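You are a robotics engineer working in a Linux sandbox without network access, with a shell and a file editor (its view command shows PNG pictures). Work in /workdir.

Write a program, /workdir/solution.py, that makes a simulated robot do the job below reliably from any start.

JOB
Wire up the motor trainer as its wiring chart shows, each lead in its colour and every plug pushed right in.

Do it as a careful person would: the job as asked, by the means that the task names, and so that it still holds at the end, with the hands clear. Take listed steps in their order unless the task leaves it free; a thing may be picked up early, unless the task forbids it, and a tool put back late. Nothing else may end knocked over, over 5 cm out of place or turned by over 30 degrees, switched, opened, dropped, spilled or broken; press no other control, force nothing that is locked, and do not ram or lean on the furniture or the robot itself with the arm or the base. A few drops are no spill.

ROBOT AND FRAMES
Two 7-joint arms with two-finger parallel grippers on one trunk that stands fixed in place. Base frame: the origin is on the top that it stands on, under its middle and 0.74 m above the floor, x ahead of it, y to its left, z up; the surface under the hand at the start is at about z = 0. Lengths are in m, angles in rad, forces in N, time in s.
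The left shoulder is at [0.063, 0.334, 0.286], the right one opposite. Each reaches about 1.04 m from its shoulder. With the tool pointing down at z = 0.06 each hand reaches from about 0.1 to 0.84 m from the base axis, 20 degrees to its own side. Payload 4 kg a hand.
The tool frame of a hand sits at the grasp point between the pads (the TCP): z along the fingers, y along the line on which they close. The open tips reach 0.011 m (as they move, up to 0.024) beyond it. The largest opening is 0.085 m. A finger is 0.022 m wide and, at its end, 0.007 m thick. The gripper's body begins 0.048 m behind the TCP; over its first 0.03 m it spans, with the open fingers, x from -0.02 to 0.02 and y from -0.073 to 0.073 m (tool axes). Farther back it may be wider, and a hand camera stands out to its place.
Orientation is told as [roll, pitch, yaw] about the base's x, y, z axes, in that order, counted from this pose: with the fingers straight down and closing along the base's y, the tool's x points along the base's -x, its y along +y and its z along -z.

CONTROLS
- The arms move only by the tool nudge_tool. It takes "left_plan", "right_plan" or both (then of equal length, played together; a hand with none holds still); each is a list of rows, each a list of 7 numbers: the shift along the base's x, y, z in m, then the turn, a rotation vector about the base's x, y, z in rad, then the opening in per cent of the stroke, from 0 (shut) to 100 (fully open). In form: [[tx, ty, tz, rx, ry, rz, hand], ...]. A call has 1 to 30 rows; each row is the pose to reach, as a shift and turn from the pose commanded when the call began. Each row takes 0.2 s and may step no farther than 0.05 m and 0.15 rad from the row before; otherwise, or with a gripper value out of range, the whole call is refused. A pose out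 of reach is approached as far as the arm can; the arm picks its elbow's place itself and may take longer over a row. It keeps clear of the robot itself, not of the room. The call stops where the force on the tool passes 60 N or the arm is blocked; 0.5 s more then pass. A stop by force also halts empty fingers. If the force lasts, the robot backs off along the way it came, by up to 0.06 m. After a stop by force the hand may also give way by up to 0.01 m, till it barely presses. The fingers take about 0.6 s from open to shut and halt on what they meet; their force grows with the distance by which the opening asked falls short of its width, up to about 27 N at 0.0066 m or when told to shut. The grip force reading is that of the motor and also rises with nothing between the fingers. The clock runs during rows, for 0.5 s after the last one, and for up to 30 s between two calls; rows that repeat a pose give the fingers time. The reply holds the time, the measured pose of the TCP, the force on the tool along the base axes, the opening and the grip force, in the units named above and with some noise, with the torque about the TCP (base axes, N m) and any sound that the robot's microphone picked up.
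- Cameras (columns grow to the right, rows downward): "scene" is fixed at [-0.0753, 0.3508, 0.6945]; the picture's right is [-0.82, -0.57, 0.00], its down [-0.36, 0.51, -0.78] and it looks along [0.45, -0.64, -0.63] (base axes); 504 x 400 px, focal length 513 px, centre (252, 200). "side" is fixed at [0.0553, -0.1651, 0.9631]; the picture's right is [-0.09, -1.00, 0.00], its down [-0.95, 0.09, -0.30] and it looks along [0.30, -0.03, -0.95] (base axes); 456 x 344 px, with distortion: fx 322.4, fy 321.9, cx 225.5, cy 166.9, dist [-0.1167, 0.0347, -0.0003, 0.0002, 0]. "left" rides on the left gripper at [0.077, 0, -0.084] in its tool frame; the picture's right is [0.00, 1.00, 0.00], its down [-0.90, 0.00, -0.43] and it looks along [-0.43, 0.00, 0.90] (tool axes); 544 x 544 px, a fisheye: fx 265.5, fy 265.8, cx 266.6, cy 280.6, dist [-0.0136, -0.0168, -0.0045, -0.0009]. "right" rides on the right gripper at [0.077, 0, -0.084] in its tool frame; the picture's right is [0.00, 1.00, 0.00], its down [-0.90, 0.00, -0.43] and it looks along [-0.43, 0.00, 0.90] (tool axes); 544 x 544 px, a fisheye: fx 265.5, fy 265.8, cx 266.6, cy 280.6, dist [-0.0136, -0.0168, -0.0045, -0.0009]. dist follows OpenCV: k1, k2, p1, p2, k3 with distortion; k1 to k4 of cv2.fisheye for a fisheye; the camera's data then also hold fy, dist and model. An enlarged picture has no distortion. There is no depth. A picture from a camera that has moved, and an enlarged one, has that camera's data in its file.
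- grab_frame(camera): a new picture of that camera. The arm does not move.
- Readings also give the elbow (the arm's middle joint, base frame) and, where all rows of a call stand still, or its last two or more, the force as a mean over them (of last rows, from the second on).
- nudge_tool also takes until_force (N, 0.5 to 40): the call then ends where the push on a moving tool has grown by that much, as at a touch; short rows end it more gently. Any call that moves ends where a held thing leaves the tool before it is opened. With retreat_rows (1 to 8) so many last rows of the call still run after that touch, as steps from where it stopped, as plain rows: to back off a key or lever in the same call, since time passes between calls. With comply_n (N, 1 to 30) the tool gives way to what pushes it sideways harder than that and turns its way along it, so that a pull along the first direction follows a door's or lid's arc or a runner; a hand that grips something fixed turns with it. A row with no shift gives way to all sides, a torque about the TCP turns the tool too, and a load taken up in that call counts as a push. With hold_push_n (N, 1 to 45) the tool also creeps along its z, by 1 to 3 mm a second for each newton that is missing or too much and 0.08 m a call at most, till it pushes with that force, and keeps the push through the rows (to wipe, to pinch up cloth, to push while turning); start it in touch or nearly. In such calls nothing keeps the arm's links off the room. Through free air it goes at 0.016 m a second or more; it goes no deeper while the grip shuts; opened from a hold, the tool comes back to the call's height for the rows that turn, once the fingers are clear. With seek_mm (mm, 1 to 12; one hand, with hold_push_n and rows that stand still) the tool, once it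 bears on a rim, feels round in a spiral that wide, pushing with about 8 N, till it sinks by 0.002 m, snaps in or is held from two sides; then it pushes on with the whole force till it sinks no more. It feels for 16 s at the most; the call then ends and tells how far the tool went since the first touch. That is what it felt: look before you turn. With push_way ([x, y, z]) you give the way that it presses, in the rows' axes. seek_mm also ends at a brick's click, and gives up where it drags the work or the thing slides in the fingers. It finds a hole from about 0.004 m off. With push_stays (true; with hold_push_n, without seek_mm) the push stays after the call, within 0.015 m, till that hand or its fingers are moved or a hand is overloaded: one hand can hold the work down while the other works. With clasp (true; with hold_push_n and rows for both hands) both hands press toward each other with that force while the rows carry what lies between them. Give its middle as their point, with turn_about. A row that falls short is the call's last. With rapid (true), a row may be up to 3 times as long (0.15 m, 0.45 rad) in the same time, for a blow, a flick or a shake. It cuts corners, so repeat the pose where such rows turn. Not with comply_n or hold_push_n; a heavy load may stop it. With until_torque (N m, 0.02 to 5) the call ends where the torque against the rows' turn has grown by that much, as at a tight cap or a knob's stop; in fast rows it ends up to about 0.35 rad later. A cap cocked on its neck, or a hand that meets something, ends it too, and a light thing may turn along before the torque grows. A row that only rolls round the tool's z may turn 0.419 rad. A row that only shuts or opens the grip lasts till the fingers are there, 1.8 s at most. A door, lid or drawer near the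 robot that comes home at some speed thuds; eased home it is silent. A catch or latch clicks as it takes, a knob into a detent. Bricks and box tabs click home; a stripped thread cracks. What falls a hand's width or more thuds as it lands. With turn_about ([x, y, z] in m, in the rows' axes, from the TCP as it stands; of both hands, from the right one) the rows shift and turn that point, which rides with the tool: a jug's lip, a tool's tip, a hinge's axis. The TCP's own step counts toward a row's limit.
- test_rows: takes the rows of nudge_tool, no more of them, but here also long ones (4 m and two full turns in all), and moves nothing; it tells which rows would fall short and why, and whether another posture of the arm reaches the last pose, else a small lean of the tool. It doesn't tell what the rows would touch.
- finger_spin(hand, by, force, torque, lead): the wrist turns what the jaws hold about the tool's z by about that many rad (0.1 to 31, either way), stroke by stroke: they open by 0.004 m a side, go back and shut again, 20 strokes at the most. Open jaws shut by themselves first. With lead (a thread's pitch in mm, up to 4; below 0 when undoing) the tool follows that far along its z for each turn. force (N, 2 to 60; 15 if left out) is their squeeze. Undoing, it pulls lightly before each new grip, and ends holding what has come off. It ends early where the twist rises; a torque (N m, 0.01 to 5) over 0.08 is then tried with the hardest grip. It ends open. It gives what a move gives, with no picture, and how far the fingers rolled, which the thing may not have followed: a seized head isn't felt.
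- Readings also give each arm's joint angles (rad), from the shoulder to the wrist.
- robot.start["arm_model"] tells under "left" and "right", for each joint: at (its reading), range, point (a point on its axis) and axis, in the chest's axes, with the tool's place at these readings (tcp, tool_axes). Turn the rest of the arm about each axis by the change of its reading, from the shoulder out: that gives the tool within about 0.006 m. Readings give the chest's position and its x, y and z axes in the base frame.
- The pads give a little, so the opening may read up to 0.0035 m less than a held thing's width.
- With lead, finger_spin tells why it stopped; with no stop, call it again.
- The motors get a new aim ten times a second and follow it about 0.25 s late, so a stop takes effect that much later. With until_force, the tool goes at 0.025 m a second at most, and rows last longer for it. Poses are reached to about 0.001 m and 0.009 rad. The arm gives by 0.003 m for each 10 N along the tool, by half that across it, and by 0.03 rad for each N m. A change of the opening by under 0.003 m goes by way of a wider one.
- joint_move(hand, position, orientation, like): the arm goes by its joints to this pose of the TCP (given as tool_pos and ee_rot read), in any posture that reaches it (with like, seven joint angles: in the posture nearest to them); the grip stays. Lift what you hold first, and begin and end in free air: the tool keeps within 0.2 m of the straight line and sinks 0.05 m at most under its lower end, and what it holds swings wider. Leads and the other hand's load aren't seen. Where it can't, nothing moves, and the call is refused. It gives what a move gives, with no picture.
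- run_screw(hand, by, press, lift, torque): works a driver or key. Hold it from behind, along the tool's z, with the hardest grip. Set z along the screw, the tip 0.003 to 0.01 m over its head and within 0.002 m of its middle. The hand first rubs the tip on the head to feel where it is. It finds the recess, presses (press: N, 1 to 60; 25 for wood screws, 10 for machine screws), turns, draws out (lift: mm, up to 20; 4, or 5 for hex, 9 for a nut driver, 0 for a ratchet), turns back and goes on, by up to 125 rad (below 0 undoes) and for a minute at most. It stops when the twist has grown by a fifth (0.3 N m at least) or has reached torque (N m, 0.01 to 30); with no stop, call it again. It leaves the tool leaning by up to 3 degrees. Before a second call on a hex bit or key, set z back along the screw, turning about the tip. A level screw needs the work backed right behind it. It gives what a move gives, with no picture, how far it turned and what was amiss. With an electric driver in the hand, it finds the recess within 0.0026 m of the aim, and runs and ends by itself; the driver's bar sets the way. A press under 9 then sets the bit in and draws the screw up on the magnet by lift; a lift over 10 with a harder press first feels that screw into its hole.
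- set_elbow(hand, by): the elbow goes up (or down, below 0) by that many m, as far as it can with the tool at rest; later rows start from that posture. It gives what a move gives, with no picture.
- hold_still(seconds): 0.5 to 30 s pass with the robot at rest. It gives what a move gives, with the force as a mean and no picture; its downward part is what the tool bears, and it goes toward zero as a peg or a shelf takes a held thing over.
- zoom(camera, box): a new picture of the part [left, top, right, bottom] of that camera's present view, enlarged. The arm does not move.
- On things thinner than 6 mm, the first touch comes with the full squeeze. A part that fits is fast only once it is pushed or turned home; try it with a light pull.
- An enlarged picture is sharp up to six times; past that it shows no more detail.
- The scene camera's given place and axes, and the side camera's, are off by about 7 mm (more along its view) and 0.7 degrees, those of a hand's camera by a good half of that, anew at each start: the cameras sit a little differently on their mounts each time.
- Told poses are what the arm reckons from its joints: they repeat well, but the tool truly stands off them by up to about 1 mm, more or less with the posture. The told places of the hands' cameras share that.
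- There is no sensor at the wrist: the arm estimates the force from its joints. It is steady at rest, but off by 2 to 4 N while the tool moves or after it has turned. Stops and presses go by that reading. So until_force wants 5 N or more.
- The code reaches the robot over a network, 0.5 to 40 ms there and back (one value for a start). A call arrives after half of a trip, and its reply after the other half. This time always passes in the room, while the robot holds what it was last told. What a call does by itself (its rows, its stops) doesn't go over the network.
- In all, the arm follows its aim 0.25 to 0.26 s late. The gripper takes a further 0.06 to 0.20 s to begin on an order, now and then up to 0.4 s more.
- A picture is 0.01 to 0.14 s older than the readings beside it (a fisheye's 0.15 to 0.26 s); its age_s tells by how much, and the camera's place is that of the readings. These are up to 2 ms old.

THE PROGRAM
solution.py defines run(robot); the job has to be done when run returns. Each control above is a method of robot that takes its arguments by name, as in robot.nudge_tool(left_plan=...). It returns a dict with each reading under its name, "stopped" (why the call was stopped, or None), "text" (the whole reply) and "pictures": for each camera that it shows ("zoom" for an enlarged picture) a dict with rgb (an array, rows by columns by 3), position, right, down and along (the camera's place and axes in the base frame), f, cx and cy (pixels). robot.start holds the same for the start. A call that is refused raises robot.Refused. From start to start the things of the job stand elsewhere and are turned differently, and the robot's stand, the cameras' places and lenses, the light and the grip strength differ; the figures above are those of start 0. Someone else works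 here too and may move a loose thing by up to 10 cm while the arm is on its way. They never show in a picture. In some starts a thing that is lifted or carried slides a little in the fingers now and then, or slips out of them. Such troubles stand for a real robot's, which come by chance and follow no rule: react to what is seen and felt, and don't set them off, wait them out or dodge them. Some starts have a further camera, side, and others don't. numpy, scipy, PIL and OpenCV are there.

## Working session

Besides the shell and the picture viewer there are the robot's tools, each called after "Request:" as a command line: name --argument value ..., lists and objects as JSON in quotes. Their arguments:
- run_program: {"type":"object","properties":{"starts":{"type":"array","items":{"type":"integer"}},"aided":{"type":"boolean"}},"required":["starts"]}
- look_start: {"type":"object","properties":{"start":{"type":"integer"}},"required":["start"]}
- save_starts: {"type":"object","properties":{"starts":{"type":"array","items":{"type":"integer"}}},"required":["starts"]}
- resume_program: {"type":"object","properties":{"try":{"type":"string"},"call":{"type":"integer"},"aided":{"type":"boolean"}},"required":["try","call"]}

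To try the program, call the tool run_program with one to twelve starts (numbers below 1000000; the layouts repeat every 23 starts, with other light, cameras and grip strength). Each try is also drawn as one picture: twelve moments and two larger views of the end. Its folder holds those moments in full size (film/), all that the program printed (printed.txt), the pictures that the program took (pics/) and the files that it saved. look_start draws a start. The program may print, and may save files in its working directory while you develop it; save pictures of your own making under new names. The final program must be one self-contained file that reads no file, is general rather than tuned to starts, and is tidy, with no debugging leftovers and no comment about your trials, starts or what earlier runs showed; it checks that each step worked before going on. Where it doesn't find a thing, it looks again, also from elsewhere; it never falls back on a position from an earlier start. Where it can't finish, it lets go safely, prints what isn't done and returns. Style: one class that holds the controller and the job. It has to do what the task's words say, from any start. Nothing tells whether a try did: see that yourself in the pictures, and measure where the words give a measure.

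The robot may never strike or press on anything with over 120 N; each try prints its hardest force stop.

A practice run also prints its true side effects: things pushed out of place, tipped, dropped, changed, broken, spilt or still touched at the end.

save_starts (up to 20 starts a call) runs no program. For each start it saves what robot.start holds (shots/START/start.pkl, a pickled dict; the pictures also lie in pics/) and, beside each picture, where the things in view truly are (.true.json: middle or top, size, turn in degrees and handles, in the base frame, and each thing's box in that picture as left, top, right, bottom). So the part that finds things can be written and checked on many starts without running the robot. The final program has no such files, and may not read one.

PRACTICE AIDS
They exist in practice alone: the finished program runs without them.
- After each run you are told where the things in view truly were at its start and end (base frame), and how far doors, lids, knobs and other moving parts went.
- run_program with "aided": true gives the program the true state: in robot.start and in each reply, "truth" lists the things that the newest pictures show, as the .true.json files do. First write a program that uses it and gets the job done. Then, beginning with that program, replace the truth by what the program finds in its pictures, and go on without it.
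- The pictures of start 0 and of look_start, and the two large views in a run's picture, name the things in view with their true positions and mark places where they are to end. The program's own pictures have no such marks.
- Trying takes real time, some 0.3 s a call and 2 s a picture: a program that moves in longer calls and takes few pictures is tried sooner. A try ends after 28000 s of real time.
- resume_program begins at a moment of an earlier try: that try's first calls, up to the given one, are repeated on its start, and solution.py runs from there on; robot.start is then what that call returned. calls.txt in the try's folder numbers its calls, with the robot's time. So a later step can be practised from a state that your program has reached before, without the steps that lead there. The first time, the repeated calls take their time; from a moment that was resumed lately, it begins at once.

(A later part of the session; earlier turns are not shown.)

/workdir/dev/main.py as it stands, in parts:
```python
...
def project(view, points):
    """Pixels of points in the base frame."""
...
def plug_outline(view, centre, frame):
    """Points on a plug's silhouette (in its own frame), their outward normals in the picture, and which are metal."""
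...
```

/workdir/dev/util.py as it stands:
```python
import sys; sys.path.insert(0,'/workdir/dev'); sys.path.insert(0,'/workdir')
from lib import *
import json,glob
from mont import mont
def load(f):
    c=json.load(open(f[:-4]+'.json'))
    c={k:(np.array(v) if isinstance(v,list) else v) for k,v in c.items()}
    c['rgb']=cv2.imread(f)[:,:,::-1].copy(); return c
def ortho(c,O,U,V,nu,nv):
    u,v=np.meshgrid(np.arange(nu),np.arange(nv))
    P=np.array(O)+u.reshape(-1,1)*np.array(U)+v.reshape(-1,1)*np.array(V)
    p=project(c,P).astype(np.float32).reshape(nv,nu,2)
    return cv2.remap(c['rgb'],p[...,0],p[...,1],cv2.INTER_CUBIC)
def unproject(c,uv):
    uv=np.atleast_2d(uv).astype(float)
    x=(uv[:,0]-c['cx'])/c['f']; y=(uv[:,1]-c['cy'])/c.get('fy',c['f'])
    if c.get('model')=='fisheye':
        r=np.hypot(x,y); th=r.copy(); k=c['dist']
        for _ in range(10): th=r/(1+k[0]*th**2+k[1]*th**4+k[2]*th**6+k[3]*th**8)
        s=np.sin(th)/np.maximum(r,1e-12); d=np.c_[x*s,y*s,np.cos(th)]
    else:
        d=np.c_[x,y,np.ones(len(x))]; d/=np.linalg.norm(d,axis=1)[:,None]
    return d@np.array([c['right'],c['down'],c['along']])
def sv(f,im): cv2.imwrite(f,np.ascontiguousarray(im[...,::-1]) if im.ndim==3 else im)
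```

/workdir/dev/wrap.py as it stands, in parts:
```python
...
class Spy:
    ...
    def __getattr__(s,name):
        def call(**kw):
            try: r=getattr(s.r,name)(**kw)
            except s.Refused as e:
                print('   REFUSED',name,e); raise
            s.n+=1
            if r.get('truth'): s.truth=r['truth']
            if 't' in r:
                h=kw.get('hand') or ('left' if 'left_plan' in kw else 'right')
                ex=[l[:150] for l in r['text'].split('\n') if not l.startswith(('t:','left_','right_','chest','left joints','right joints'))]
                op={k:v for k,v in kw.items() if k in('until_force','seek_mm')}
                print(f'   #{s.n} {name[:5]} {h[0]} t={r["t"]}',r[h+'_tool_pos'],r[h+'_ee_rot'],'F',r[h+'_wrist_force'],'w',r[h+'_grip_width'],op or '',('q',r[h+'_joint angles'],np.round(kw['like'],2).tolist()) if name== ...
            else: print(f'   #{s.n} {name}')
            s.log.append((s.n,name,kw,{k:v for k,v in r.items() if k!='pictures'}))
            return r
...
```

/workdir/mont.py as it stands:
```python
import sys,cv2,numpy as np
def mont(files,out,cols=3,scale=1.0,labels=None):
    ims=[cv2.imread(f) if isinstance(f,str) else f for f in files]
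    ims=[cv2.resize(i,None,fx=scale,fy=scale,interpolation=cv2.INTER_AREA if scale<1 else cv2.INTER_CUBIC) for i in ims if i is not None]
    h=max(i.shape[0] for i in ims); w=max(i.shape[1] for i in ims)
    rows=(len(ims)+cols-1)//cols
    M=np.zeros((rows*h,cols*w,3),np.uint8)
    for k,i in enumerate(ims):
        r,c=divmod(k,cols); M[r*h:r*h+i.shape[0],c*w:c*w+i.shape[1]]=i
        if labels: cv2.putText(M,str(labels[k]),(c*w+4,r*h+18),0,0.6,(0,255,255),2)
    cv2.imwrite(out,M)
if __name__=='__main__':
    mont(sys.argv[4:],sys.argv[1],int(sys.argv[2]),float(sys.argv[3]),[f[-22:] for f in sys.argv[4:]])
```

```bash
cd /workdir && sed -i "s/'left joints','right joints'/'head pan','left joints','right joints'/" dev/wrap.py && sed "s/\['head pan[^]]*\]'\]//" runs/010_start1/printed.txt | cut -c1-230 | head -210
```

```text
   #1 nudge r t=0.8 [0.3563, -0.2907, 0.3781] [0.0, 0.0, 0.0] F [-0.3, 0.0, -1.0] w 0.0853   
   #2 joint r t=2.8 [0.3349, -0.3284, 0.4497] [0.004, -0.002, 0.501] F [-0.2, 0.8, 0.6] w 0.0853  ('q', [-1.401, -0.187, -1.089, 1.457, -0.173, 1.77, -2.354], [-1.43, -0.2, -1.1, 1.46, -0.18, 1.77, -2.34]) 
   #3 grab_frame
wall -0.45
   #4 joint l t=6.1 [0.2995, -0.0395, 0.2599] [0.0, -0.353, 0.002] F [1.2, -1.2, 1.5] w 0.0853  ('q', [0.941, 0.295, -0.365, 1.756, 0.511, 1.065, 1.613], [0.94, 0.3, -0.36, 1.75, 0.51, 1.06, 1.62]) 
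   #5 nudge l t=7.0 [0.2999, -0.0395, 0.2601] [0.0, -0.353, 0.002] F [1.0, -1.2, 1.5] w 0.0853   
   #6 grab_frame
coarse [394.0, -90.0, 0.0] -0.009999999999999731
   #7 joint l t=9.4 [0.3145, -0.0298, 0.22] [0.002, 0.002, -0.01] F [-0.3, -0.2, 1.1] w 0.0853  ('q', [0.654, 0.435, -0.429, 1.641, 0.197, 1.112, 2.016], [0.67, 0.43, -0.41, 1.65, 0.18, 1.11, 2.03]) 
   #8 nudge l t=10.3 [0.3144, -0.0297, 0.2201] [0.002, 0.0, -0.01] F [-0.2, -0.1, 0.9] w 0.0853   
   #9 grab_frame
   #10 joint l t=12.7 [0.3353, 0.0106, 0.1345] [0.0, -0.351, -0.005] F [1.2, -0.8, 1.6] w 0.0853  ('q', [0.93, 0.419, -0.197, 2.063, 0.71, 0.625, 1.466], [0.94, 0.42, -0.18, 2.06, 0.7, 0.62, 1.49]) 
   #11 nudge l t=13.6 [0.3355, 0.0104, 0.1348] [0.0, -0.351, -0.005] F [1.3, -0.7, 1.4] w 0.0853   
   #12 grab_frame
   #13 joint l t=15.6 [0.3441, -0.0695, 0.1342] [-0.001, -0.154, 0.695] F [0.1, -0.9, -1.6] w 0.0853  ('q', [0.923, 0.63, -0.194, 1.59, 0.318, 0.983, 1.182], [0.93, 0.63, -0.18, 1.59, 0.3, 0.98, 1.2]) 
   #14 nudge l t=16.5 [0.3443, -0.0694, 0.1346] [-0.003, -0.154, 0.693] F [0.2, -1.1, -1.6] w 0.0853   
   #15 grab_frame
   #16 joint l t=20.2 [0.3496, -0.0295, 0.1351] [0.0, -0.1, -0.356] F [-0.1, -1.3, 1.3] w 0.0853  ('q', [0.56, 0.572, -0.538, 1.789, 0.475, 0.824, 2.161], [0.57, 0.57, -0.52, 1.79, 0.46, 0.82, 2.18]) 
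   #17 nudge l t=21.1 [0.3495, -0.0296, 0.1349] [0.0, -0.1, -0.356] F [-0.1, -1.1, 1.2] w 0.0853   
   #18 grab_frame
CAL left [393.9, -95.0, 0.2] 0.0025 [-3.0, 0.1, 5.6, 4.0, -5.8, -6.9]
   #19 joint l t=23.7 [0.3132, 0.0148, 0.2203] [0.002, -0.003, 0.005] F [-0.8, -1.2, 0.3] w 0.0853  ('q', [0.473, 0.375, -0.569, 1.758, 0.232, 1.073, 2.014], [0.48, 0.38, -0.56, 1.76, 0.22, 1.07, 2.02]) 
   #20 nudge l t=24.7 [0.3132, 0.0146, 0.2203] [0.002, -0.002, 0.003] F [-0.4, -1.1, 0.3] w 0.0853   
   #21 grab_frame
  found red 1.29 [346.8, -38.2, 6.2] err [1.0, -1.3, 0.2] yaw -7.4/-5.0 pitch -0.0/0 z [0.0, 0.012]
  found red 1.28 [341.9, -92.2, 6.2] err [1.1, -1.3, 0.2] yaw -7.4/-5.0 pitch -0.0/0 z [0.0, 0.012]
PLAN {'cost': np.float64(0.5062140839134615), 'colour': 'red', 'centre': [341.9, -92.2, 6.2], 'socket': 'V+', 'hand': 'left', 'lean': 0.0, 'long_way': False} yaw -7 0.1s
   #22 joint l t=27.6 [0.3774, -0.0967, 0.1593] [0.002, 0.003, -0.133] F [0.1, 0.6, 0.3] w 0.0853  ('q', [0.747, 0.684, -0.316, 1.405, 0.222, 1.091, 2.173], [0.74, 0.68, -0.32, 1.41, 0.23, 1.09, 2.17]) 
   #23 nudge l t=29.3 [0.3773, -0.0968, 0.16] [0.0, 0.002, -0.131] F [0.0, 0.6, 0.3] w 0.0224   
   #24 zoom
  found red 1.3 [340.9, -91.2, 6.2] err [-0.0, -0.4, 0.2] yaw -7.4/-5.0 pitch -0.0/0 z [0.0, 0.012]
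  found red 1.23 [346.8, -38.2, 6.2] err [1.0, -1.3, 0.2] yaw -7.4/-5.0 pitch -0.0/0 z [0.0, 0.012]
  fit 1 red share 1.00 [340.7, -90.2, 6.8] err [-0.4, 0.6, 0.8] yaw -4.9/-5.0 pitch 0.7/0 z [0.0, 0.012]
  grasp {'cost': 5.9625, 'place': -0.01, 'opening': 0.022, 'slide': 0.0, 'tip_height': 0.0042}
   #25 nudge l t=31.4 [0.3308, -0.0887, 0.0734] [0.001, 0.002, -0.085] F [0.1, -0.3, 0.9] w 0.0224   
   #26 zoom
  fit 1 red share 0.99 [340.1, -90.0, 7.8] err [-1.0, 0.7, 1.8] yaw -4.9/-5.0 pitch -0.2/0 z [0.0, 0.012]
  fit 2 red share 0.99 [340.4, -90.1, 8.1] err [-0.8, 0.6, 1.9] yaw -4.8/-5.0 pitch 3.3/0 z [0.0, 0.012]
   #27 nudge l t=32.4 [0.3301, -0.0891, 0.0679] [0.002, 0.002, -0.084] F [0.4, 0.2, 1.5] w 0.0224   
   #28 nudge l t=34.6 [0.3301, -0.0891, 0.028] [0.002, 0.002, -0.085] F [-1.1, -0.5, 0.1] w 0.0224 {'until_force': 6}  
   #29 nudge l t=35.9 [0.3301, -0.0891, 0.0282] [0.002, 0.002, -0.085] F [-1.3, -0.3, 0.2] w 0.0119   
   #30 nudge l t=38.8 [0.3409, -0.0299, 0.055] [0.0, -0.056, 0.0] F [0.5, 0.0, 0.4] w 0.0119   
   #31 nudge l t=39.9 [0.341, -0.0299, 0.0555] [0.0, -0.056, 0.0] F [0.6, 0.1, 0.6] w 0.0119   
   #32 zoom
  fit 1 red share 0.83 [353.1, -29.3, 35.5] err [-0.9, 0.8, 1.5] yaw 0.4/0.0 pitch 0.6/-3 z [0.026, 0.042]
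  lineup hole [-0.0, 0.4, 0.8] grip [-10.4, 0.0, 20.1] -> [-11.0, 0.6, 20.7] turn [-0.0, 0.6, -0.4]
   #33 nudge l t=41.0 [0.3482, -0.0305, 0.0567] [0.002, -0.068, 0.0] F [-0.3, -0.6, -0.5] w 0.0119   
   #34 nudge l t=43.3 [0.3667, -0.0303, 0.0564] [0.003, -0.052, -0.005] F [-11.3, 1.2, 1.5] w 0.0119 {'until_force': 16}  ['head pan, tilt: [-0.538, 1.108]', 'heard: snap']
  depth 13.3
   #35 nudge l t=44.0 [0.3666, -0.0302, 0.0561] [-0.002, -0.059, -0.002] F [-3.4, -0.9, -1.5] w 0.0119   
   #36 nudge l t=45.4 [0.3679, -0.0307, 0.0568] [-0.005, -0.066, -0.002] F [0.2, 0.0, -0.6] w 0.0187   
   #37 nudge l t=46.7 [0.3676, -0.0301, 0.1604] [0.001, -0.066, -0.005] F [-0.6, -0.2, -1.7] w 0.0187   
red plug is in V+
   #38 joint l t=48.0 [0.3136, -0.0251, 0.2207] [0.0, -0.005, 0.002] F [0.7, -0.5, -1.5] w 0.0187  ('q', [0.714, 0.408, -0.335, 1.662, 0.154, 1.094, 2.046], [0.72, 0.41, -0.33, 1.66, 0.14, 1.1, 2.05]) 
   #39 nudge l t=48.9 [0.3141, -0.0252, 0.2201] [0.002, -0.003, 0.004] F [0.2, -0.6, -1.7] w 0.0187   
   #40 grab_frame
  found red 1.03 [348.8, -25.1, 6.2] err [-11.2, 0.3, -0.8] yaw -29.9/-32.0 pitch -0.0/0 z [0.0, 0.015]
PLAN {'cost': np.float64(0.5549362506739579), 'colour': 'red', 'centre': [348.8, -25.1, 6.2], 'socket': '12V', 'hand': 'left', 'lean': 0.0, 'long_way': False} yaw -30 0.1s
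   #41 joint l t=52.7 [0.38, -0.0434, 0.1595] [0.002, 0.0, -0.522] F [-0.8, 0.2, 1.0] w 0.0187  ('q', [0.592, 0.618, -0.433, 1.56, 0.291, 1.028, 2.559], [0.6, 0.61, -0.42, 1.56, 0.28, 1.03, 2.57]) 
   #42 nudge l t=53.8 [0.38, -0.0434, 0.1594] [0.002, 0.0, -0.522] F [-0.9, 0.2, 1.3] w 0.0221   
   #43 zoom
  found red 1.0 [344.8, -22.2, 6.2] err [-16.1, 0.9, -0.8] yaw -29.9/-32.0 pitch -0.0/0 z [0.0, 0.015]
  found red 0.83 [341.8, -31.2, 6.2] err [-15.9, 3.3, -0.8] yaw 7.6/-32.0 pitch -0.0/0 z [0.0, 0.015]
  fit 1 red share 0.43 [348.7, -24.7, 6.3] err [-11.4, 1.2, -0.7] yaw -27.9/-32.0 pitch -0.1/0 z [0.0, 0.015]
  grasp {'cost': 23.625, 'place': -0.004, 'opening': 0.022, 'slide': -0.03, 'tip_height': 0.0042}
   #44 nudge l t=56.0 [0.3185, -0.0089, 0.0729] [-0.003, 0.002, -0.489] F [-1.6, 0.7, -0.1] w 0.0221   
   #45 zoom
  fit 1 red share 0.35 [349.0, -24.6, 7.3] err [-11.2, 1.4, 0.3] yaw -27.8/-32.0 pitch -0.1/0 z [0.0, 0.015]
  fit 2 red share 0.41 [351.3, -26.1, 7.5] err [-8.4, 1.1, 1.0] yaw -28.2/-32.0 pitch -2.9/0 z [0.0, 0.015]
   #46 nudge l t=57.0 [0.3212, -0.0102, 0.0681] [-0.003, 0.002, -0.489] F [-1.7, 0.2, 0.6] w 0.0221   
   #47 nudge l t=59.2 [0.3213, -0.0097, 0.0286] [-0.003, 0.002, -0.49] F [1.5, 0.2, 0.0] w 0.0221 {'until_force': 6}  
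   #48 nudge l t=61.1 [0.3446, -0.0251, 0.0274] [-0.005, 0.005, -0.496] F [-6.2, -0.8, -0.6] w 0.0224 {'until_force': 8}  
   #49 nudge l t=62.5 [0.3451, -0.0252, 0.0276] [0.002, 0.0, -0.495] F [-5.3, -2.3, 0.0] w 0.0122   
   #50 nudge l t=65.4 [0.3469, 0.06, 0.0617] [0.001, 0.049, -0.002] F [-3.7, -0.1, 9.1] w 0.0119   
   #51 nudge l t=66.5 [0.3469, 0.06, 0.0617] [0.001, 0.049, -0.002] F [-3.8, -0.2, 9.3] w 0.0119   
   #52 zoom
  fit 1 red share 0.00 [351.7, 59.6, 41.3] err [-7.3, -0.4, 17.3] yaw -0.2/0.0 pitch -0.0/65 z [-0.003, 0.051]
  fit 1 red share 0.00 [351.7, 59.6, 41.3] err [-7.3, -0.4, 17.3] yaw -0.2/0.0 pitch -0.0/65 z [-0.003, 0.051]
  fit 1 red share 0.00 [351.7, 59.6, 41.3] err [-7.3, -0.4, 17.3] yaw -0.2/0.0 pitch -0.0/65 z [-0.003, 0.051]
  fit 1 red share 0.24 [341.8, 60.6, 40.6] err [-17.9, 0.6, 15.7] yaw 0.0/0.0 pitch 2.6/65 z [-0.003, 0.051]
  fit 1 red share 0.13 [363.4, 60.6, 42.0] err [3.3, 0.7, 18.1] yaw -0.3/0.0 pitch 3.4/65 z [-0.003, 0.051]
trying again: the red plug isn't seen between the fingers
   #53 nudge l t=68.6 [0.2844, 0.0598, 0.0567] [0.0, 0.052, -0.003] F [-0.7, -0.9, -3.0] w 0.0119   
   #54 nudge l t=69.6 [0.2844, 0.0597, 0.0555] [0.0, 0.054, -0.002] F [0.3, -0.4, 0.1] w 0.0119 {'until_force': 6}  ['head pan, tilt: [-0.538, 1.108]', "stopped in row 2 (left hand): the force on the tool changed by as much as was
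   #55 nudge l t=71.1 [0.2844, 0.0597, 0.0555] [0.0, 0.054, 0.007] F [0.3, 0.0, 0.3] w 0.0201   
   #56 nudge l t=72.4 [0.2842, 0.0603, 0.1603] [-0.002, 0.052, 0.005] F [0.0, 0.3, 0.7] w 0.0201   
   #57 joint l t=73.9 [0.3143, 0.0013, 0.2198] [0.0, 0.005, 0.0] F [0.2, 1.1, 1.8] w 0.0201  ('q', [0.62, 0.375, -0.393, 1.724, 0.155, 1.077, 2.079], [0.63, 0.37, -0.38, 1.73, 0.15, 1.07, 2.08]) 
   #58 nudge l t=74.8 [0.3143, 0.0016, 0.2198] [0.0, 0.003, 0.0] F [0.4, 1.0, 2.0] w 0.0201   
   #59 grab_frame
  found red 1.27 [293.5, 72.7, 6.2] err [1.5, 0.2, -2.8] yaw 52.6/55.0 pitch -0.0/8 z [-0.001, 0.019]
PLAN {'cost': np.float64(0.6059932169519762), 'colour': 'red', 'centre': [293.5, 72.7, 6.2], 'socket': '12V', 'hand': 'left', 'lean': 0.0, 'long_way': False} yaw 53 0.1s
   #60 joint l t=79.1 [0.3153, 0.1011, 0.1599] [0.0, 0.003, 0.917] F [1.2, -1.5, -0.5] w 0.0201  ('q', [0.417, 0.314, -0.386, 2.051, 0.157, 0.805, 1.33], [0.43, 0.31, -0.37, 2.05, 0.16, 0.8, 1.33]) 
   #61 nudge l t=80.7 [0.3153, 0.1011, 0.1599] [0.0, 0.003, 0.917] F [1.2, -1.6, -0.5] w 0.0221   
   #62 zoom
  found red 1.29 [293.5, 72.7, 6.2] err [1.5, 0.2, -2.8] yaw 52.6/55.0 pitch -0.0/8 z [-0.001, 0.019]
  found red 0.78 [274.6, 48.7, 6.2] err [33.1, -0.7, -2.8] yaw -127.4/55.0 pitch -0.0/8 z [-0.001, 0.019]
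  fit 1 red share 1.00 [292.3, 72.5, 7.2] err [0.6, 1.1, -1.8] yaw 55.2/55.0 pitch 0.4/8 z [-0.001, 0.019]
  grasp {'cost': 12.5875, 'place': -0.004, 'opening': 0.018, 'slide': 0.006, 'tip_height': 0.0042}
   #63 nudge l t=82.7 [0.2935, 0.0741, 0.0733] [-0.002, 0.0, 0.96] F [1.1, -1.2, -1.9] w 0.018   
   #64 zoom
  fit 1 red share 1.00 [292.4, 72.8, 8.3] err [0.9, 1.2, -0.7] yaw 54.8/55.0 pitch 1.9/8 z [-0.001, 0.019]
  fit 2 red share 1.00 [291.9, 72.0, 10.5] err [-0.2, 1.1, 1.2] yaw 55.0/55.0 pitch 7.3/8 z [-0.001, 0.019]
   #65 nudge l t=83.7 [0.2929, 0.0735, 0.0686] [-0.002, 0.0, 0.96] F [1.6, -0.7, -1.3] w 0.018   
   #66 nudge l t=85.8 [0.2927, 0.0735, 0.0287] [-0.002, 0.0, 0.96] F [0.1, 0.5, 1.2] w 0.018 {'until_force': 6}  
   #67 nudge l t=86.8 [0.2897, 0.0689, 0.0284] [-0.002, 0.0, 0.96] F [0.0, 0.5, -0.6] w 0.018 {'until_force': 8}  
   #68 nudge l t=87.9 [0.2897, 0.0689, 0.0284] [-0.002, 0.0, 0.96] F [0.0, 0.2, -0.7] w 0.0122   
   #69 nudge l t=91.4 [0.346, 0.0601, 0.0535] [0.002, -0.126, 0.005] F [-0.3, 1.4, 2.2] w 0.0122   
   #70 nudge l t=92.5 [0.3463, 0.0599, 0.054] [0.002, -0.126, 0.005] F [-0.4, 1.5, 2.0] w 0.0122   
   #71 zoom
  fit 1 red share 1.00 [349.8, 60.3, 36.7] err [-2.3, 0.4, 2.6] yaw 0.3/0.0 pitch 2.0/1 z [0.027, 0.041]
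  lineup hole [-0.0, 0.2, 0.9] grip [-3.8, 0.0, 17.9] -> [-1.3, 0.4, 17.6] turn [-0.0, 1.9, -0.0]
   #72 nudge l t=93.6 [0.3558, 0.0595, 0.0545] [-0.002, -0.161, 0.007] F [-0.5, 1.5, 1.8] w 0.0122   
   #73 nudge l t=96.2 [0.3734, 0.0596, 0.0552] [-0.003, -0.155, 0.002] F [-1.6, -1.1, -0.3] w 0.0122 {'until_force': 16}  ['head pan, tilt: [-0.538, 1.108]', 'heard: snap', "stopped in row 9 (left hand): the force on the tool chan
  depth 15.3
   #74 nudge l t=97.0 [0.3733, 0.0596, 0.0551] [-0.003, -0.157, 0.004] F [-1.4, -0.8, 2.0] w 0.0122   
   #75 nudge l t=98.3 [0.3734, 0.0598, 0.0542] [-0.003, -0.157, 0.002] F [-0.3, -1.1, -0.5] w 0.0187   
   #76 nudge l t=99.6 [0.3734, 0.06, 0.1601] [-0.005, -0.159, 0.004] F [0.2, -0.2, 0.1] w 0.0187   
red plug is in 12V
   #77 joint l t=102.3 [0.3139, -0.168, 0.2203] [-0.002, -0.002, 0.005] F [-0.3, -0.4, -0.2] w 0.0187  ('q', [0.799, 0.735, -0.606, 1.187, 0.403, 1.333, 1.763], [0.8, 0.73, -0.6, 1.18, 0.4, 1.34, 1.77]) 
   #78 nudge l t=103.2 [0.3141, -0.1679, 0.2205] [-0.004, -0.002, 0.005] F [-0.3, -0.3, -0.2] w 0.0187   
   #79 grab_frame
  found blue 1.27 [313.0, -133.2, 6.2] err [-0.1, 0.2, 0.2] yaw -14.9/-15.0 pitch -0.0/0 z [0.0, 0.012]
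  found blue 1.27 [298.2, -185.3, 6.2] err [-0.9, -0.0, 0.2] yaw -14.9/-15.0 pitch -0.0/0 z [0.0, 0.012]
PLAN {'cost': np.float64(0.553111515813129), 'colour': 'blue', 'centre': [313.0, -133.2, 6.2], 'socket': 'B', 'hand': 'left', 'lean': 0.0, 'long_way': False} yaw -15 0.2s
   #80 joint l t=106.8 [0.3474, -0.1428, 0.1605] [0.004, 0.0, -0.257] F [-1.4, -0.1, 0.4] w 0.0187  ('q', [0.888, 0.719, -0.25, 1.314, 0.183, 1.133, 2.241], [0.89, 0.72, -0.24, 1.32, 0.17, 1.13, 2.25]) 
   #81 nudge l t=108.0 [0.3474, -0.1428, 0.1603] [0.004, 0.0, -0.257] F [-1.5, -0.1, 0.4] w 0.0221   
   #82 zoom
  found blue 1.29 [314.0, -133.2, 6.2] err [0.9, 0.5, 0.2] yaw -14.9/-15.0 pitch -0.0/0 z [0.0, 0.012]
  found blue 1.29 [300.2, -185.3, 6.2] err [1.0, 0.5, 0.2] yaw -14.9/-15.0 pitch -0.0/0 z [0.0, 0.012]
  fit 1 blue share 1.00 [312.8, -132.8, 6.6] err [-0.5, 0.6, 0.6] yaw -15.0/-15.0 pitch -0.1/0 z [0.0, 0.012]
  grasp {'cost': 0.0, 'place': -0.004, 'opening': 0.022, 'slide': 0.0, 'tip_height': 0.002}
   #83 nudge l t=110.0 [0.3087, -0.1315, 0.0711] [-0.002, 0.003, -0.264] F [-0.5, 0.0, 0.2] w 0.0221   
   #84 zoom
  fit 1 blue share 1.00 [312.3, -132.7, 7.6] err [-0.9, 0.5, 1.6] yaw -15.2/-15.0 pitch -0.2/0 z [0.0, 0.012]
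  fit 2 blue share 1.00 [312.6, -132.8, 7.4] err [-0.7, 0.5, 1.4] yaw -15.0/-15.0 pitch 0.6/0 z [0.0, 0.012]
   #85 nudge l t=111.0 [0.309, -0.1321, 0.0661] [-0.002, 0.003, -0.264] F [-0.4, -0.6, 0.4] w 0.0221   
   #86 nudge l t=113.1 [0.3091, -0.1313, 0.0258] [0.0, 0.003, -0.264] F [0.0, 0.1, 0.6] w 0.0221 {'until_force': 6}  
   #87 nudge l t=114.2 [0.3091, -0.1313, 0.0259] [0.0, 0.003, -0.264] F [0.1, 0.1, 1.1] w 0.0119   
   #88 nudge l t=116.7 [0.3491, -0.1403, 0.0541] [0.002, -0.007, 0.005] F [0.2, 0.4, -0.3] w 0.0119   
   #89 nudge l t=117.8 [0.3491, -0.1402, 0.055] [0.0, -0.007, 0.005] F [0.2, 0.1, -0.7] w 0.0119   
   #90 zoom
  fit 1 blue share 1.00 [351.8, -139.7, 36.6] err [-2.2, 0.4, 1.6] yaw 0.6/1.0 pitch 0.2/-1 z [0.029, 0.041]
  lineup hole [-0.0, 0.4, 0.1] grip [-3.8, 0.0, 18.5] -> [-2.6, 0.5, 18.4] turn [-0.0, 0.2, -0.3]
   #91 nudge l t=118.9 [0.3585, -0.1401, 0.0549] [0.0, -0.007, -0.003] F [-0.5, 0.3, -0.3] w 0.0119   
   #92 nudge l t=121.2 [0.3753, -0.1403, 0.0557] [0.003, 0.002, -0.005] F [-12.1, 3.7, 4.2] w 0.0119 {'until_force': 16}  ['head pan, tilt: [-0.538, 1.108]', 'heard: snap']
  depth 14.0
   #93 nudge l t=121.9 [0.3751, -0.1402, 0.0555] [-0.002, -0.007, -0.004] F [-3.1, 0.4, 0.8] w 0.0119   
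   #94 nudge l t=123.1 [0.3766, -0.1396, 0.0545] [-0.002, -0.007, -0.004] F [0.1, 0.1, -0.9] w 0.0187   
   #95 nudge l t=124.4 [0.3766, -0.1399, 0.1607] [-0.003, -0.007, -0.004] F [0.7, -1.0, -2.2] w 0.0187   
blue plug is in B
   #96 joint l t=125.7 [0.3131, -0.1638, 0.2203] [-0.002, -0.002, 0.004] F [1.4, -0.8, -2.1] w 0.0187  ('q', [0.981, 0.661, -0.216, 1.213, 0.14, 1.279, 1.946], [0.98, 0.66, -0.21, 1.21, 0.13, 1.28, 1.95]) 
   #97 nudge l t=126.6 [0.3135, -0.1636, 0.2201] [-0.002, 0.0, 0.004] F [1.3, -0.9, -1.9] w 0.0187   
   #98 grab_frame
  found blue 1.29 [320.2, -210.2, 6.2] err [1.1, -1.9, -0.8] yaw -29.9/-28.0 pitch -0.0/0 z [0.0, 0.015]
PLAN {'cost': np.float64(1.6844635288489505), 'colour': 'blue', 'centre': [320.2, -210.2, 6.2], 'socket': 'M1', 'hand': 'right', 'lean': 0.0, 'long_way': False} yaw -30 0.3s
   #99 nudge l t=129.5 [0.3137, -0.1631, 0.3197] [-0.002, 0.0, 0.004] F [1.0, -1.1, -1.2] w 0.0187   
   #100 joint l t=133.4 [0.3428, 0.3345, 0.4499] [0.002, 0.002, 0.498] F [1.4, -1.4, -2.7] w 0.0187  ('q', [1.346, -0.232, 1.051, 1.487, 0.204, 1.77, 2.379], [1.37, -0.25, 1.06, 1.49, 0.22, 1.77, 2.36]) 
coarse [393.9, -95.0, 0.2] 0.0025223997457352316
   #101 joint r t=148.9 [0.3139, -0.1751, 0.2206] [-0.003, 0.0, 0.002] F [0.5, -0.6, -0.7] w 0.0853  ('q', [-2.058, -0.122, -2.466, 2.058, -0.087, 0.991, 2.779], [-2.04, -0.12, -2.44, 2.06, -0.1, 0.99, 2.79]) 
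   #102 nudge r t=149.9 [0.3139, -0.1751, 0.2206] [-0.003, 0.0, 0.002] F [1.1, -0.4, -0.8] w 0.0853   
   #103 grab_frame
   #104 joint r t=152.6 [0.3342, -0.135, 0.1349] [0.002, -0.349, 0.002] F [-0.8, 0.6, 1.5] w 0.0853  ('q', [-1.541, -0.375, -2.103, 2.351, -0.379, 0.323, 2.847], [-1.52, -0.39, -2.08, 2.35, -0.41, 0.33, 2.88]) 
   #105 nudge r t=153.5 [0.3342, -0.1349, 0.135] [0.002, -0.349, 0.002] F [0.1, -0.1, 0.4] w 0.0853   
   #106 grab_frame
   #107 joint r t=167.5 [0.344, -0.2154, 0.1348] [0.002, -0.148, 0.705] F [-1.7, 0.4, -0.1] w 0.0853  ('q', [-1.866, -0.506, -1.77, 2.306, -0.878, 0.819, -1.745], [-1.89, -0.46, -1.83, 2.31, -0.83, 0.77, -1.8]) 
   #108 nudge r t=168.4 [0.344, -0.2154, 0.1349] [0.002, -0.148, 0.705] F [-1.4, -0.3, -0.3] w 0.0853   
   #109 grab_frame
   #110 joint r t=181.4 [0.3486, -0.1751, 0.1346] [0.002, -0.097, -0.347] F [-0.4, -1.1, 0.3] w 0.0853  ('q', [-2.265, -0.304, -2.663, 2.194, -0.126, 0.607, 2.473], [-2.3, -0.3, -2.71, 2.19, -0.1, 0.61, 2.44]) 
   #111 nudge r t=182.4 [0.3487, -0.175, 0.1346] [0.002, -0.097, -0.347] F [-0.6, -1.9, 0.6] w 0.0853   
   #112 grab_frame
CAL right [394.4, -95.8, 0.1] 0.0016 [5.3, -1.6, -8.2, -5.5, 3.6, 3.6]
   #113 joint r t=199.5 [0.3514, -0.2282, 0.1597] [-0.002, 0.0, -0.52] F [-0.4, -1.2, -1.6] w 0.0853  ('q', [-1.85, -0.923, -1.377, 2.133, -0.922, 1.375, -2.82], [-1.85, -0.9, -1.4, 2.13, -0.91, 1.35, -2.84]) 
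   #114 nudge r t=201.2 [0.3514, -0.2282, 0.1597] [-0.002, 0.0, -0.52] F [-0.7, -1.4, -1.6] w 0.0224   
   #115 zoom
  found blue 1.29 [321.2, -210.2, 6.1] err [1.9, -1.4, -0.9] yaw -29.9/-28.0 pitch -0.0/0 z [0.0, 0.015]
  found blue 0.71 [295.2, -195.3, 6.1] err [32.1, 1.4, -0.9] yaw 150.1/-28.0 pitch -0.0/0 z [0.0, 0.015]
  fit 1 blue share 1.00 [320.3, -209.0, 6.8] err [0.5, -0.8, -0.1] yaw -28.2/-28.0 pitch -0.1/0 z [0.0, 0.015]
  grasp {'cost': 0.0, 'place': -0.004, 'opening': 0.022, 'slide': 0.0, 'tip_height': 0.002}
   #116 nudge r t=203.2 [0.3165, -0.2075, 0.0712] [-0.002, 0.0, -0.496] F [0.0, 0.0, 0.4] w 0.0224   
   #117 zoom
  fit 1 blue share 0.89 [319.9, -209.5, 7.5] err [0.4, -1.5, 0.5] yaw -29.6/-28.0 pitch -0.8/0 z [0.0, 0.015]
  fit 2 blue share 0.84 [319.8, -208.6, 9.1] err [-0.2, -0.7, 2.0] yaw -28.5/-28.0 pitch 2.3/0 z [0.0, 0.015]
   #118 nudge r t=204.2 [0.3163, -0.2075, 0.067] [-0.002, 0.002, -0.496] F [0.2, -0.4, 0.2] w 0.0224   
   #119 nudge r t=206.3 [0.3168, -0.2067, 0.0268] [-0.002, 0.0, -0.496] F [0.6, -0.1, -1.5] w 0.0224 {'until_force': 6}  
   #120 nudge r t=207.6 [0.3168, -0.2067, 0.0268] [-0.002, 0.0, -0.496] F [-0.2, 0.0, -1.0] w 0.0129   
   #121 nudge r t=210.5 [0.3498, -0.1963, 0.0536] [0.0, -0.04, -0.002] F [-0.3, 0.8, 0.3] w 0.0129   
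   #122 nudge r t=211.7 [0.3498, -0.1961, 0.0539] [0.0, -0.04, -0.002] F [0.2, 1.2, 0.0] w 0.0129   
   #123 zoom
  fit 1 blue share 0.94 [352.0, -196.4, 36.7] err [-1.9, -0.5, 2.7] yaw -0.2/0.0 pitch -0.5/-2 z [0.026, 0.042]
  lineup hole [-0.0, 0.2, 0.3] grip [-3.5, 0.0, 17.7] -> [-1.5, -0.3, 17.3] turn [0.0, -0.5, 0.1]
   #124 nudge r t=212.9 [0.3594, -0.1951, 0.0536] [-0.002, -0.03, 0.0] F [0.7, -1.4, -1.2] w 0.0129   
   #125 nudge r t=214.6 [0.3637, -0.1953, 0.0551] [0.0, -0.026, 0.005] F [-2.2, 1.8, 4.0] w 0.0129 {'until_force': 16}  ['head pan, tilt: [-0.538, 1.108]', "stopped in row 6 (right hand): the force on the tool changed by as much a
   #126 nudge r t=218.5 [0.3769, -0.195, 0.0566] [-0.006, 0.021, 0.003] F [-1.5, 1.0, 0.0] w 0.0129 {'seek_mm': 4}  ['the right tool went since the first touch: [0.0068, 0.0003, 0.0016]', 'head pan, tilt: [-0.538, 1.108]', 'heard:
  depth 14.4
   #127 nudge r t=219.3 [0.3769, -0.195, 0.0566] [-0.006, 0.021, 0.003] F [-0.9, 1.3, 0.7] w 0.0129   
   #128 nudge r t=220.4 [0.3769, -0.195, 0.0566] [-0.006, 0.021, 0.003] F [-0.9, 1.1, 0.4] w 0.019   
   #129 nudge r t=221.7 [0.3769, -0.1954, 0.1603] [-0.006, 0.019, 0.003] F [-1.6, 2.2, 0.3] w 0.0197   
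blue plug is in M1
   #130 joint r t=236.8 [0.3142, -0.0209, 0.2201] [0.0, 0.0, 0.002] F [-0.9, 1.2, 0.5] w 0.019  ('q', [-1.911, -0.349, -2.599, 1.773, -0.201, 1.075, 2.525], [-1.97, -0.34, -2.68, 1.77, -0.17, 1.07, 2.49]) 
   #131 nudge r t=237.7 [0.3142, -0.0209, 0.2199] [0.0, 0.0, 0.002] F [-1.1, 1.3, 0.4] w 0.019   
   #132 grab_frame
  found black 1.21 [273.2, 93.0, 6.1] err [0.4, -2.7, 0.1] yaw 15.1/17.0 pitch -0.0/0 z [0.0, 0.012]
  found black 1.16 [291.2, 39.0, 6.1] err [0.7, -1.7, -0.9] yaw 15.1/16.0 pitch -0.0/0 z [0.001, 0.013]
PLAN {'cost': np.float64(1.0418221915103327), 'colour': 'black', 'centre': [273.2, 93.0, 6.1], 'socket': '0V', 'hand': 'right', 'lean': 0.0, 'long_way': False} yaw 15 0.1s
   #133 joint r t=240.5 [0.3077, 0.103, 0.1599] [-0.005, 0.0, 0.264] F [-1.1, 0.0, -0.3] w 0.019  ('q', [-1.861, -0.623, -2.693, 1.531, -0.29, 1.058, 2.644], [-1.89, -0.61, -2.74, 1.54, -0.27, 1.05, 2.63]) 
   #134 nudge r t=241.7 [0.3083, 0.1023, 0.1598] [-0.005, 0.0, 0.264] F [-0.3, 2.2, 0.9] w 0.0224   
   #135 zoom
  found black 1.21 [275.1, 94.0, 6.1] err [2.6, -2.3, 0.1] yaw 15.1/17.0 pitch -0.0/0 z [0.0, 0.012]
  found black 0.98 [293.2, 41.0, 6.1] err [3.2, -0.3, -0.9] yaw 15.1/16.0 pitch -0.0/0 z [0.001, 0.013]
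  fit 1 black share 1.00 [273.0, 95.0, 6.0] err [0.8, -0.6, 0.0] yaw 17.0/17.0 pitch -0.6/0 z [0.0, 0.012]
```

View /workdir/runs/010_start1/film.png

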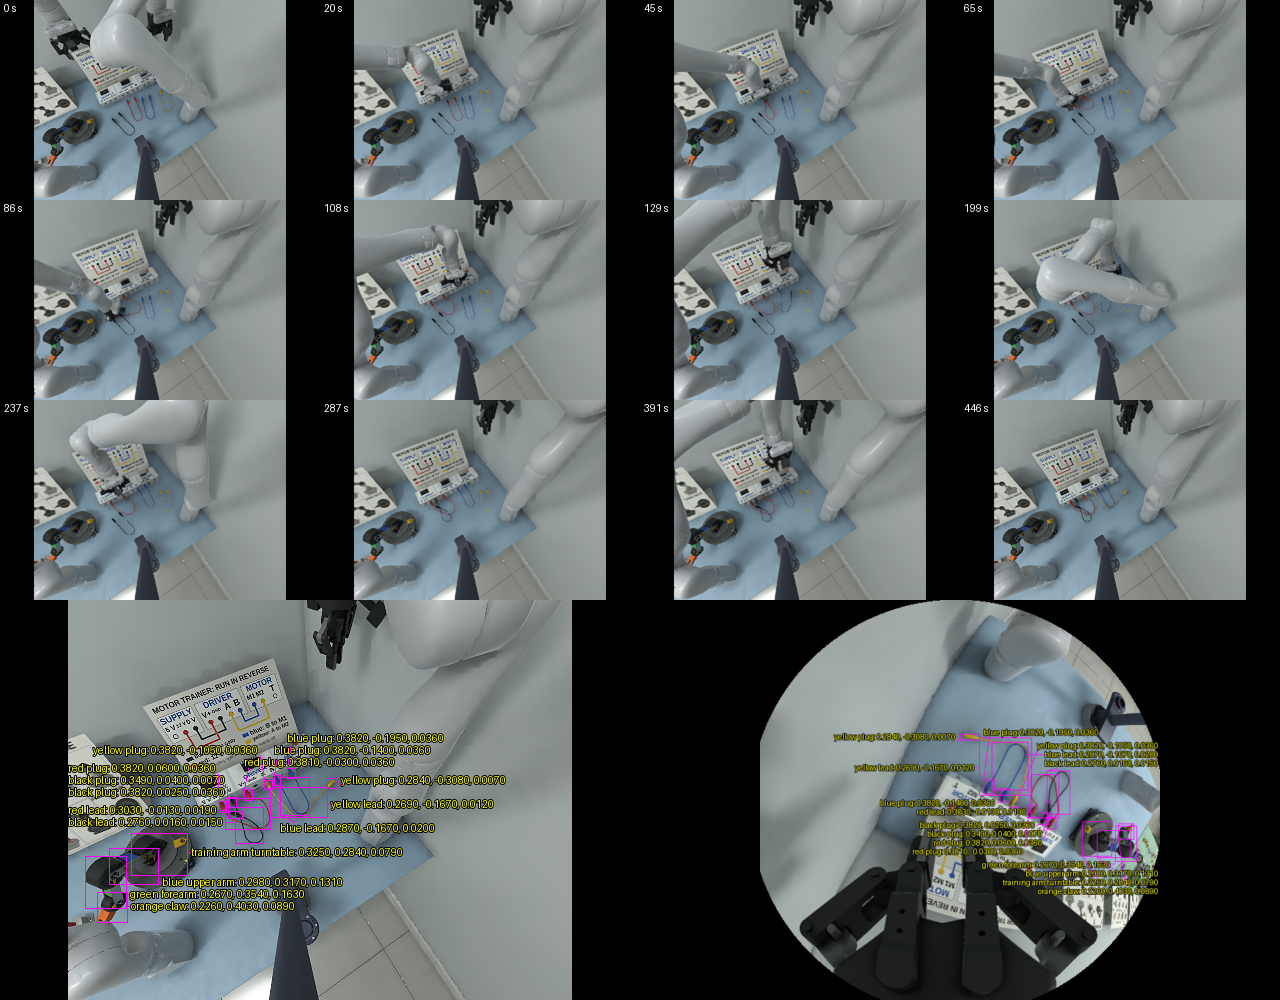

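```bash
cd /workdir && cat > dev/show.py <<'E'
"""show.py RUN n1 n2 ... : montage of recorded views (by call number) with fits drawn"""
from util import *
import main as M
def draw(v,fits=(),gain=None):
    g=gain or 150/np.percentile(v['rgb'],70)
    im=np.clip(v['rgb']*g,0,255).astype(np.uint8).copy(); im[v['hidden']>0,1]//=2
    for c,f in fits:
        p,n,m=M.plug_outline({**v},c,f)
        for u in M.project(v,c+p@f.T): cv2.circle(im,tuple(np.round(u*16).astype(int)),12,(0,255,0),-1,shift=4)
    return im[...,::-1]
if __name__=='__main__':
    run=glob.glob(f'runs/{sys.argv[1]}*')[0]; rec,log=pickle.load(open(run+'/rec.pkl','rb'))
    ims=[];lab=[]
    for n in map(int,sys.argv[2:]):
        R=[r for r in rec if r['n']==n]
        if not R: continue
        r=R[-1]; F=[x for x in R if x['kind']=='fit']
        if F: r=max(F,key=lambda x:(len(x['views']),x['out'][2])); ims.append(draw(r['views'][-1],[r['out'][:2]]))
        else: ims.append(draw(r['view'],[p[1:3] for p in r['out']] if r['kind']=='find' else []))
        lab.append(f"{n} {r['kind']}")
    mont(ims,'v/a.png',3 if len(ims)>4 else 2,1,lab)
E
sed "s/\['head pan[^]]*\]'\]//" runs/010_start1/printed.txt | grep -v '^   #' | sed -n 68,140p | cut -c1-200; python3 dev/show.py 010 40 43 45 52 62 135; python3 -c "import mujoco" 
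```

```text
  depth 14.4
blue plug is in M1
  found black 1.21 [273.2, 93.0, 6.1] err [0.4, -2.7, 0.1] yaw 15.1/17.0 pitch -0.0/0 z [0.0, 0.012]
  found black 1.16 [291.2, 39.0, 6.1] err [0.7, -1.7, -0.9] yaw 15.1/16.0 pitch -0.0/0 z [0.001, 0.013]
PLAN {'cost': np.float64(1.0418221915103327), 'colour': 'black', 'centre': [273.2, 93.0, 6.1], 'socket': '0V', 'hand': 'right', 'lean': 0.0, 'long_way': False} yaw 15 0.1s
  found black 1.21 [275.1, 94.0, 6.1] err [2.6, -2.3, 0.1] yaw 15.1/17.0 pitch -0.0/0 z [0.0, 0.012]
  found black 0.98 [293.2, 41.0, 6.1] err [3.2, -0.3, -0.9] yaw 15.1/16.0 pitch -0.0/0 z [0.001, 0.013]
  fit 1 black share 1.00 [273.0, 95.0, 6.0] err [0.8, -0.6, 0.0] yaw 17.0/17.0 pitch -0.6/0 z [0.0, 0.012]
  grasp {'cost': 0.0, 'place': -0.004, 'opening': 0.022, 'slide': 0.0, 'tip_height': 0.002}
  fit 1 black share 0.80 [273.0, 95.1, 6.0] err [0.8, -0.6, -0.0] yaw 16.7/17.0 pitch -0.2/0 z [0.0, 0.012]
  fit 2 black share 0.91 [273.0, 95.1, 5.9] err [0.8, -0.6, -0.1] yaw 16.9/17.0 pitch -0.6/0 z [0.0, 0.012]
  fit 1 black share 0.93 [352.9, 23.5, 36.7] err [-0.1, -1.5, 0.7] yaw 0.4/1.0 pitch 1.0/1 z [0.03, 0.043]
  lineup hole [-0.0, 0.0, 0.8] grip [-3.7, 0.0, 20.1] -> [-3.2, -0.6, 19.6] turn [0.0, 1.0, -0.1]
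  depth 15.1
black plug is in 0V
  found black 0.92 [117.9, -394.3, 6.1] err [481.1, -111.6, -0.9] yaw -104.9/39.0 pitch -0.0/0 z [0.0, 0.015]
trying again: neither arm reaches the black plug
  found black 1.02 [351.2, 40.1, 6.1] err [3.8, -1.3, -0.9] yaw 37.6/39.0 pitch -0.0/0 z [0.0, 0.015]
PLAN {'cost': np.float64(6.211595839174426), 'colour': 'black', 'centre': [351.2, 40.1, 6.1], 'socket': 'GND', 'hand': 'left', 'lean': 0.0, 'long_way': False} yaw 38 1.6s
  found black 1.08 [350.2, 39.1, 6.2] err [2.4, -1.5, -0.8] yaw 37.6/39.0 pitch -0.0/0 z [0.0, 0.015]
  found black 0.66 [320.3, 25.0, 6.2] err [-21.9, -21.9, -0.8] yaw -14.9/39.0 pitch -0.0/0 z [0.0, 0.015]
  fit 1 black share 0.61 [347.9, 37.3, 6.1] err [-0.4, -1.7, -0.9] yaw 33.7/39.0 pitch 0.2/0 z [0.0, 0.015]
trying again: there is no room for the fingers at the plug
  found black 0.95 [246.1, 254.6, 6.2] err [-235.3, 18.7, -0.8] yaw -59.9/39.0 pitch -0.0/0 z [0.0, 0.015]
PLAN {'cost': np.float64(4.632559059160729), 'colour': 'black', 'centre': [246.1, 254.6, 6.2], 'socket': 'GND', 'hand': 'right', 'lean': 0.15, 'long_way': False} yaw -60 0.5s
  found black 0.55 [267.0, 300.6, 6.1] err [262.8, 81.6, -0.9] yaw 90.1/39.0 pitch -0.0/0 z [0.0, 0.015]
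trying again: the black plug lies otherwise than it was seen
  found black 0.98 [256.9, 220.9, 6.1] err [-200.4, -15.5, -0.9] yaw -67.4/39.0 pitch -0.0/0 z [0.0, 0.015]
PLAN {'cost': np.float64(6.970259887545726), 'colour': 'black', 'centre': [256.9, 220.9, 6.1], 'socket': 'GND', 'hand': 'left', 'lean': 0.15, 'long_way': True} yaw -67 0.8s
trying again: the black plug isn't where it was seen
  found black 0.88 [251.1, 237.6, 6.2] err [199.7, -97.7, -0.8] yaw 142.6/39.0 pitch -0.0/0 z [0.0, 0.015]
PLAN {'cost': np.float64(4.606861336198953), 'colour': 'black', 'centre': [251.1, 237.6, 6.2], 'socket': 'GND', 'hand': 'left', 'lean': -0.2, 'long_way': False} yaw 143 0.5s
  found black 0.59 [299.1, 229.7, 6.2] err [-152.8, 120.5, -0.8] yaw -37.4/39.0 pitch -0.0/0 z [0.0, 0.015]
trying again: the black plug lies otherwise than it was seen
  found yellow 1.28 [278.5, -323.3, 6.2] err [-0.2, -1.2, 0.2] yaw -22.4/-20.0 pitch -0.0/0 z [0.0, 0.012]
  found yellow 1.27 [297.4, -272.3, 6.2] err [0.6, -0.9, 0.2] yaw -22.4/-20.0 pitch -0.0/0 z [0.0, 0.012]
PLAN {'cost': np.float64(2.5230163272522406), 'colour': 'yellow', 'centre': [297.4, -272.3, 6.2], 'socket': 'A', 'hand': 'right', 'lean': 0.15, 'long_way': False} yaw -22 0.8s
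  found yellow 1.29 [279.5, -323.3, 6.1] err [0.7, -0.9, 0.1] yaw -22.4/-20.0 pitch -0.0/0 z [0.0, 0.012]
  found yellow 1.28 [297.4, -272.3, 6.1] err [0.6, -0.9, 0.1] yaw -22.4/-20.0 pitch -0.0/0 z [0.0, 0.012]
  fit 1 yellow share 1.00 [297.8, -271.4, 6.0] err [0.6, 0.2, 0.0] yaw -20.1/-20.0 pitch 0.2/0 z [0.0, 0.012]
  grasp {'cost': 0.0, 'place': -0.004, 'opening': 0.022, 'slide': 0.0, 'tip_height': 0.002}
  fit 1 yellow share 1.00 [298.0, -271.6, 6.2] err [0.9, 0.0, 0.2] yaw -20.1/-20.0 pitch 1.3/0 z [0.0, 0.012]
  fit 2 yellow share 1.00 [297.7, -271.4, 6.8] err [0.5, 0.1, 0.8] yaw -20.0/-20.0 pitch 0.9/0 z [0.0, 0.012]
  fit 1 yellow share 1.00 [352.3, -106.5, 36.6] err [-0.7, -0.5, 0.6] yaw 0.1/0.0 pitch -0.4/-1 z [0.03, 0.042]
  lineup hole [-0.0, 0.2, 0.5] grip [-4.1, 0.0, 20.3] -> [-3.4, -0.4, 20.4] turn [-0.0, -0.6, 0.0]
  depth 15.1
yellow plug is in A
  found yellow 1.25 [282.8, -308.0, 6.1] err [1.7, -1.2, -0.9] yaw -74.9/-73.0 pitch -0.0/0 z [0.0, 0.014]
trying again: neither arm reaches the yellow plug
  found yellow 1.25 [282.8, -308.0, 6.1] err [1.7, -1.2, -0.9] yaw -74.9/-73.0 pitch -0.0/0 z [0.0, 0.014]
trying again: neither arm reaches the yellow plug
  found yellow 1.25 [282.8, -308.0, 6.1] err [1.7, -1.2, -0.9] yaw -74.9/-73.0 pitch -0.0/0 z [0.0, 0.014]
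trying again: neither arm reaches the yellow plug
  found yellow 1.25 [282.8, -308.0, 6.1] err [1.7, -1.2, -0.9] yaw -74.9/-73.0 pitch -0.0/0 z [0.0, 0.014]
trying again: neither arm reaches the yellow plug
  found yellow 1.25 [282.8, -308.0, 6.1] err [1.7, -1.2, -0.9] yaw -74.9/-73.0 pitch -0.0/0 z [0.0, 0.014]
trying again: neither arm reaches the yellow plug
not done: black plug in GND, yellow plug in M2
```

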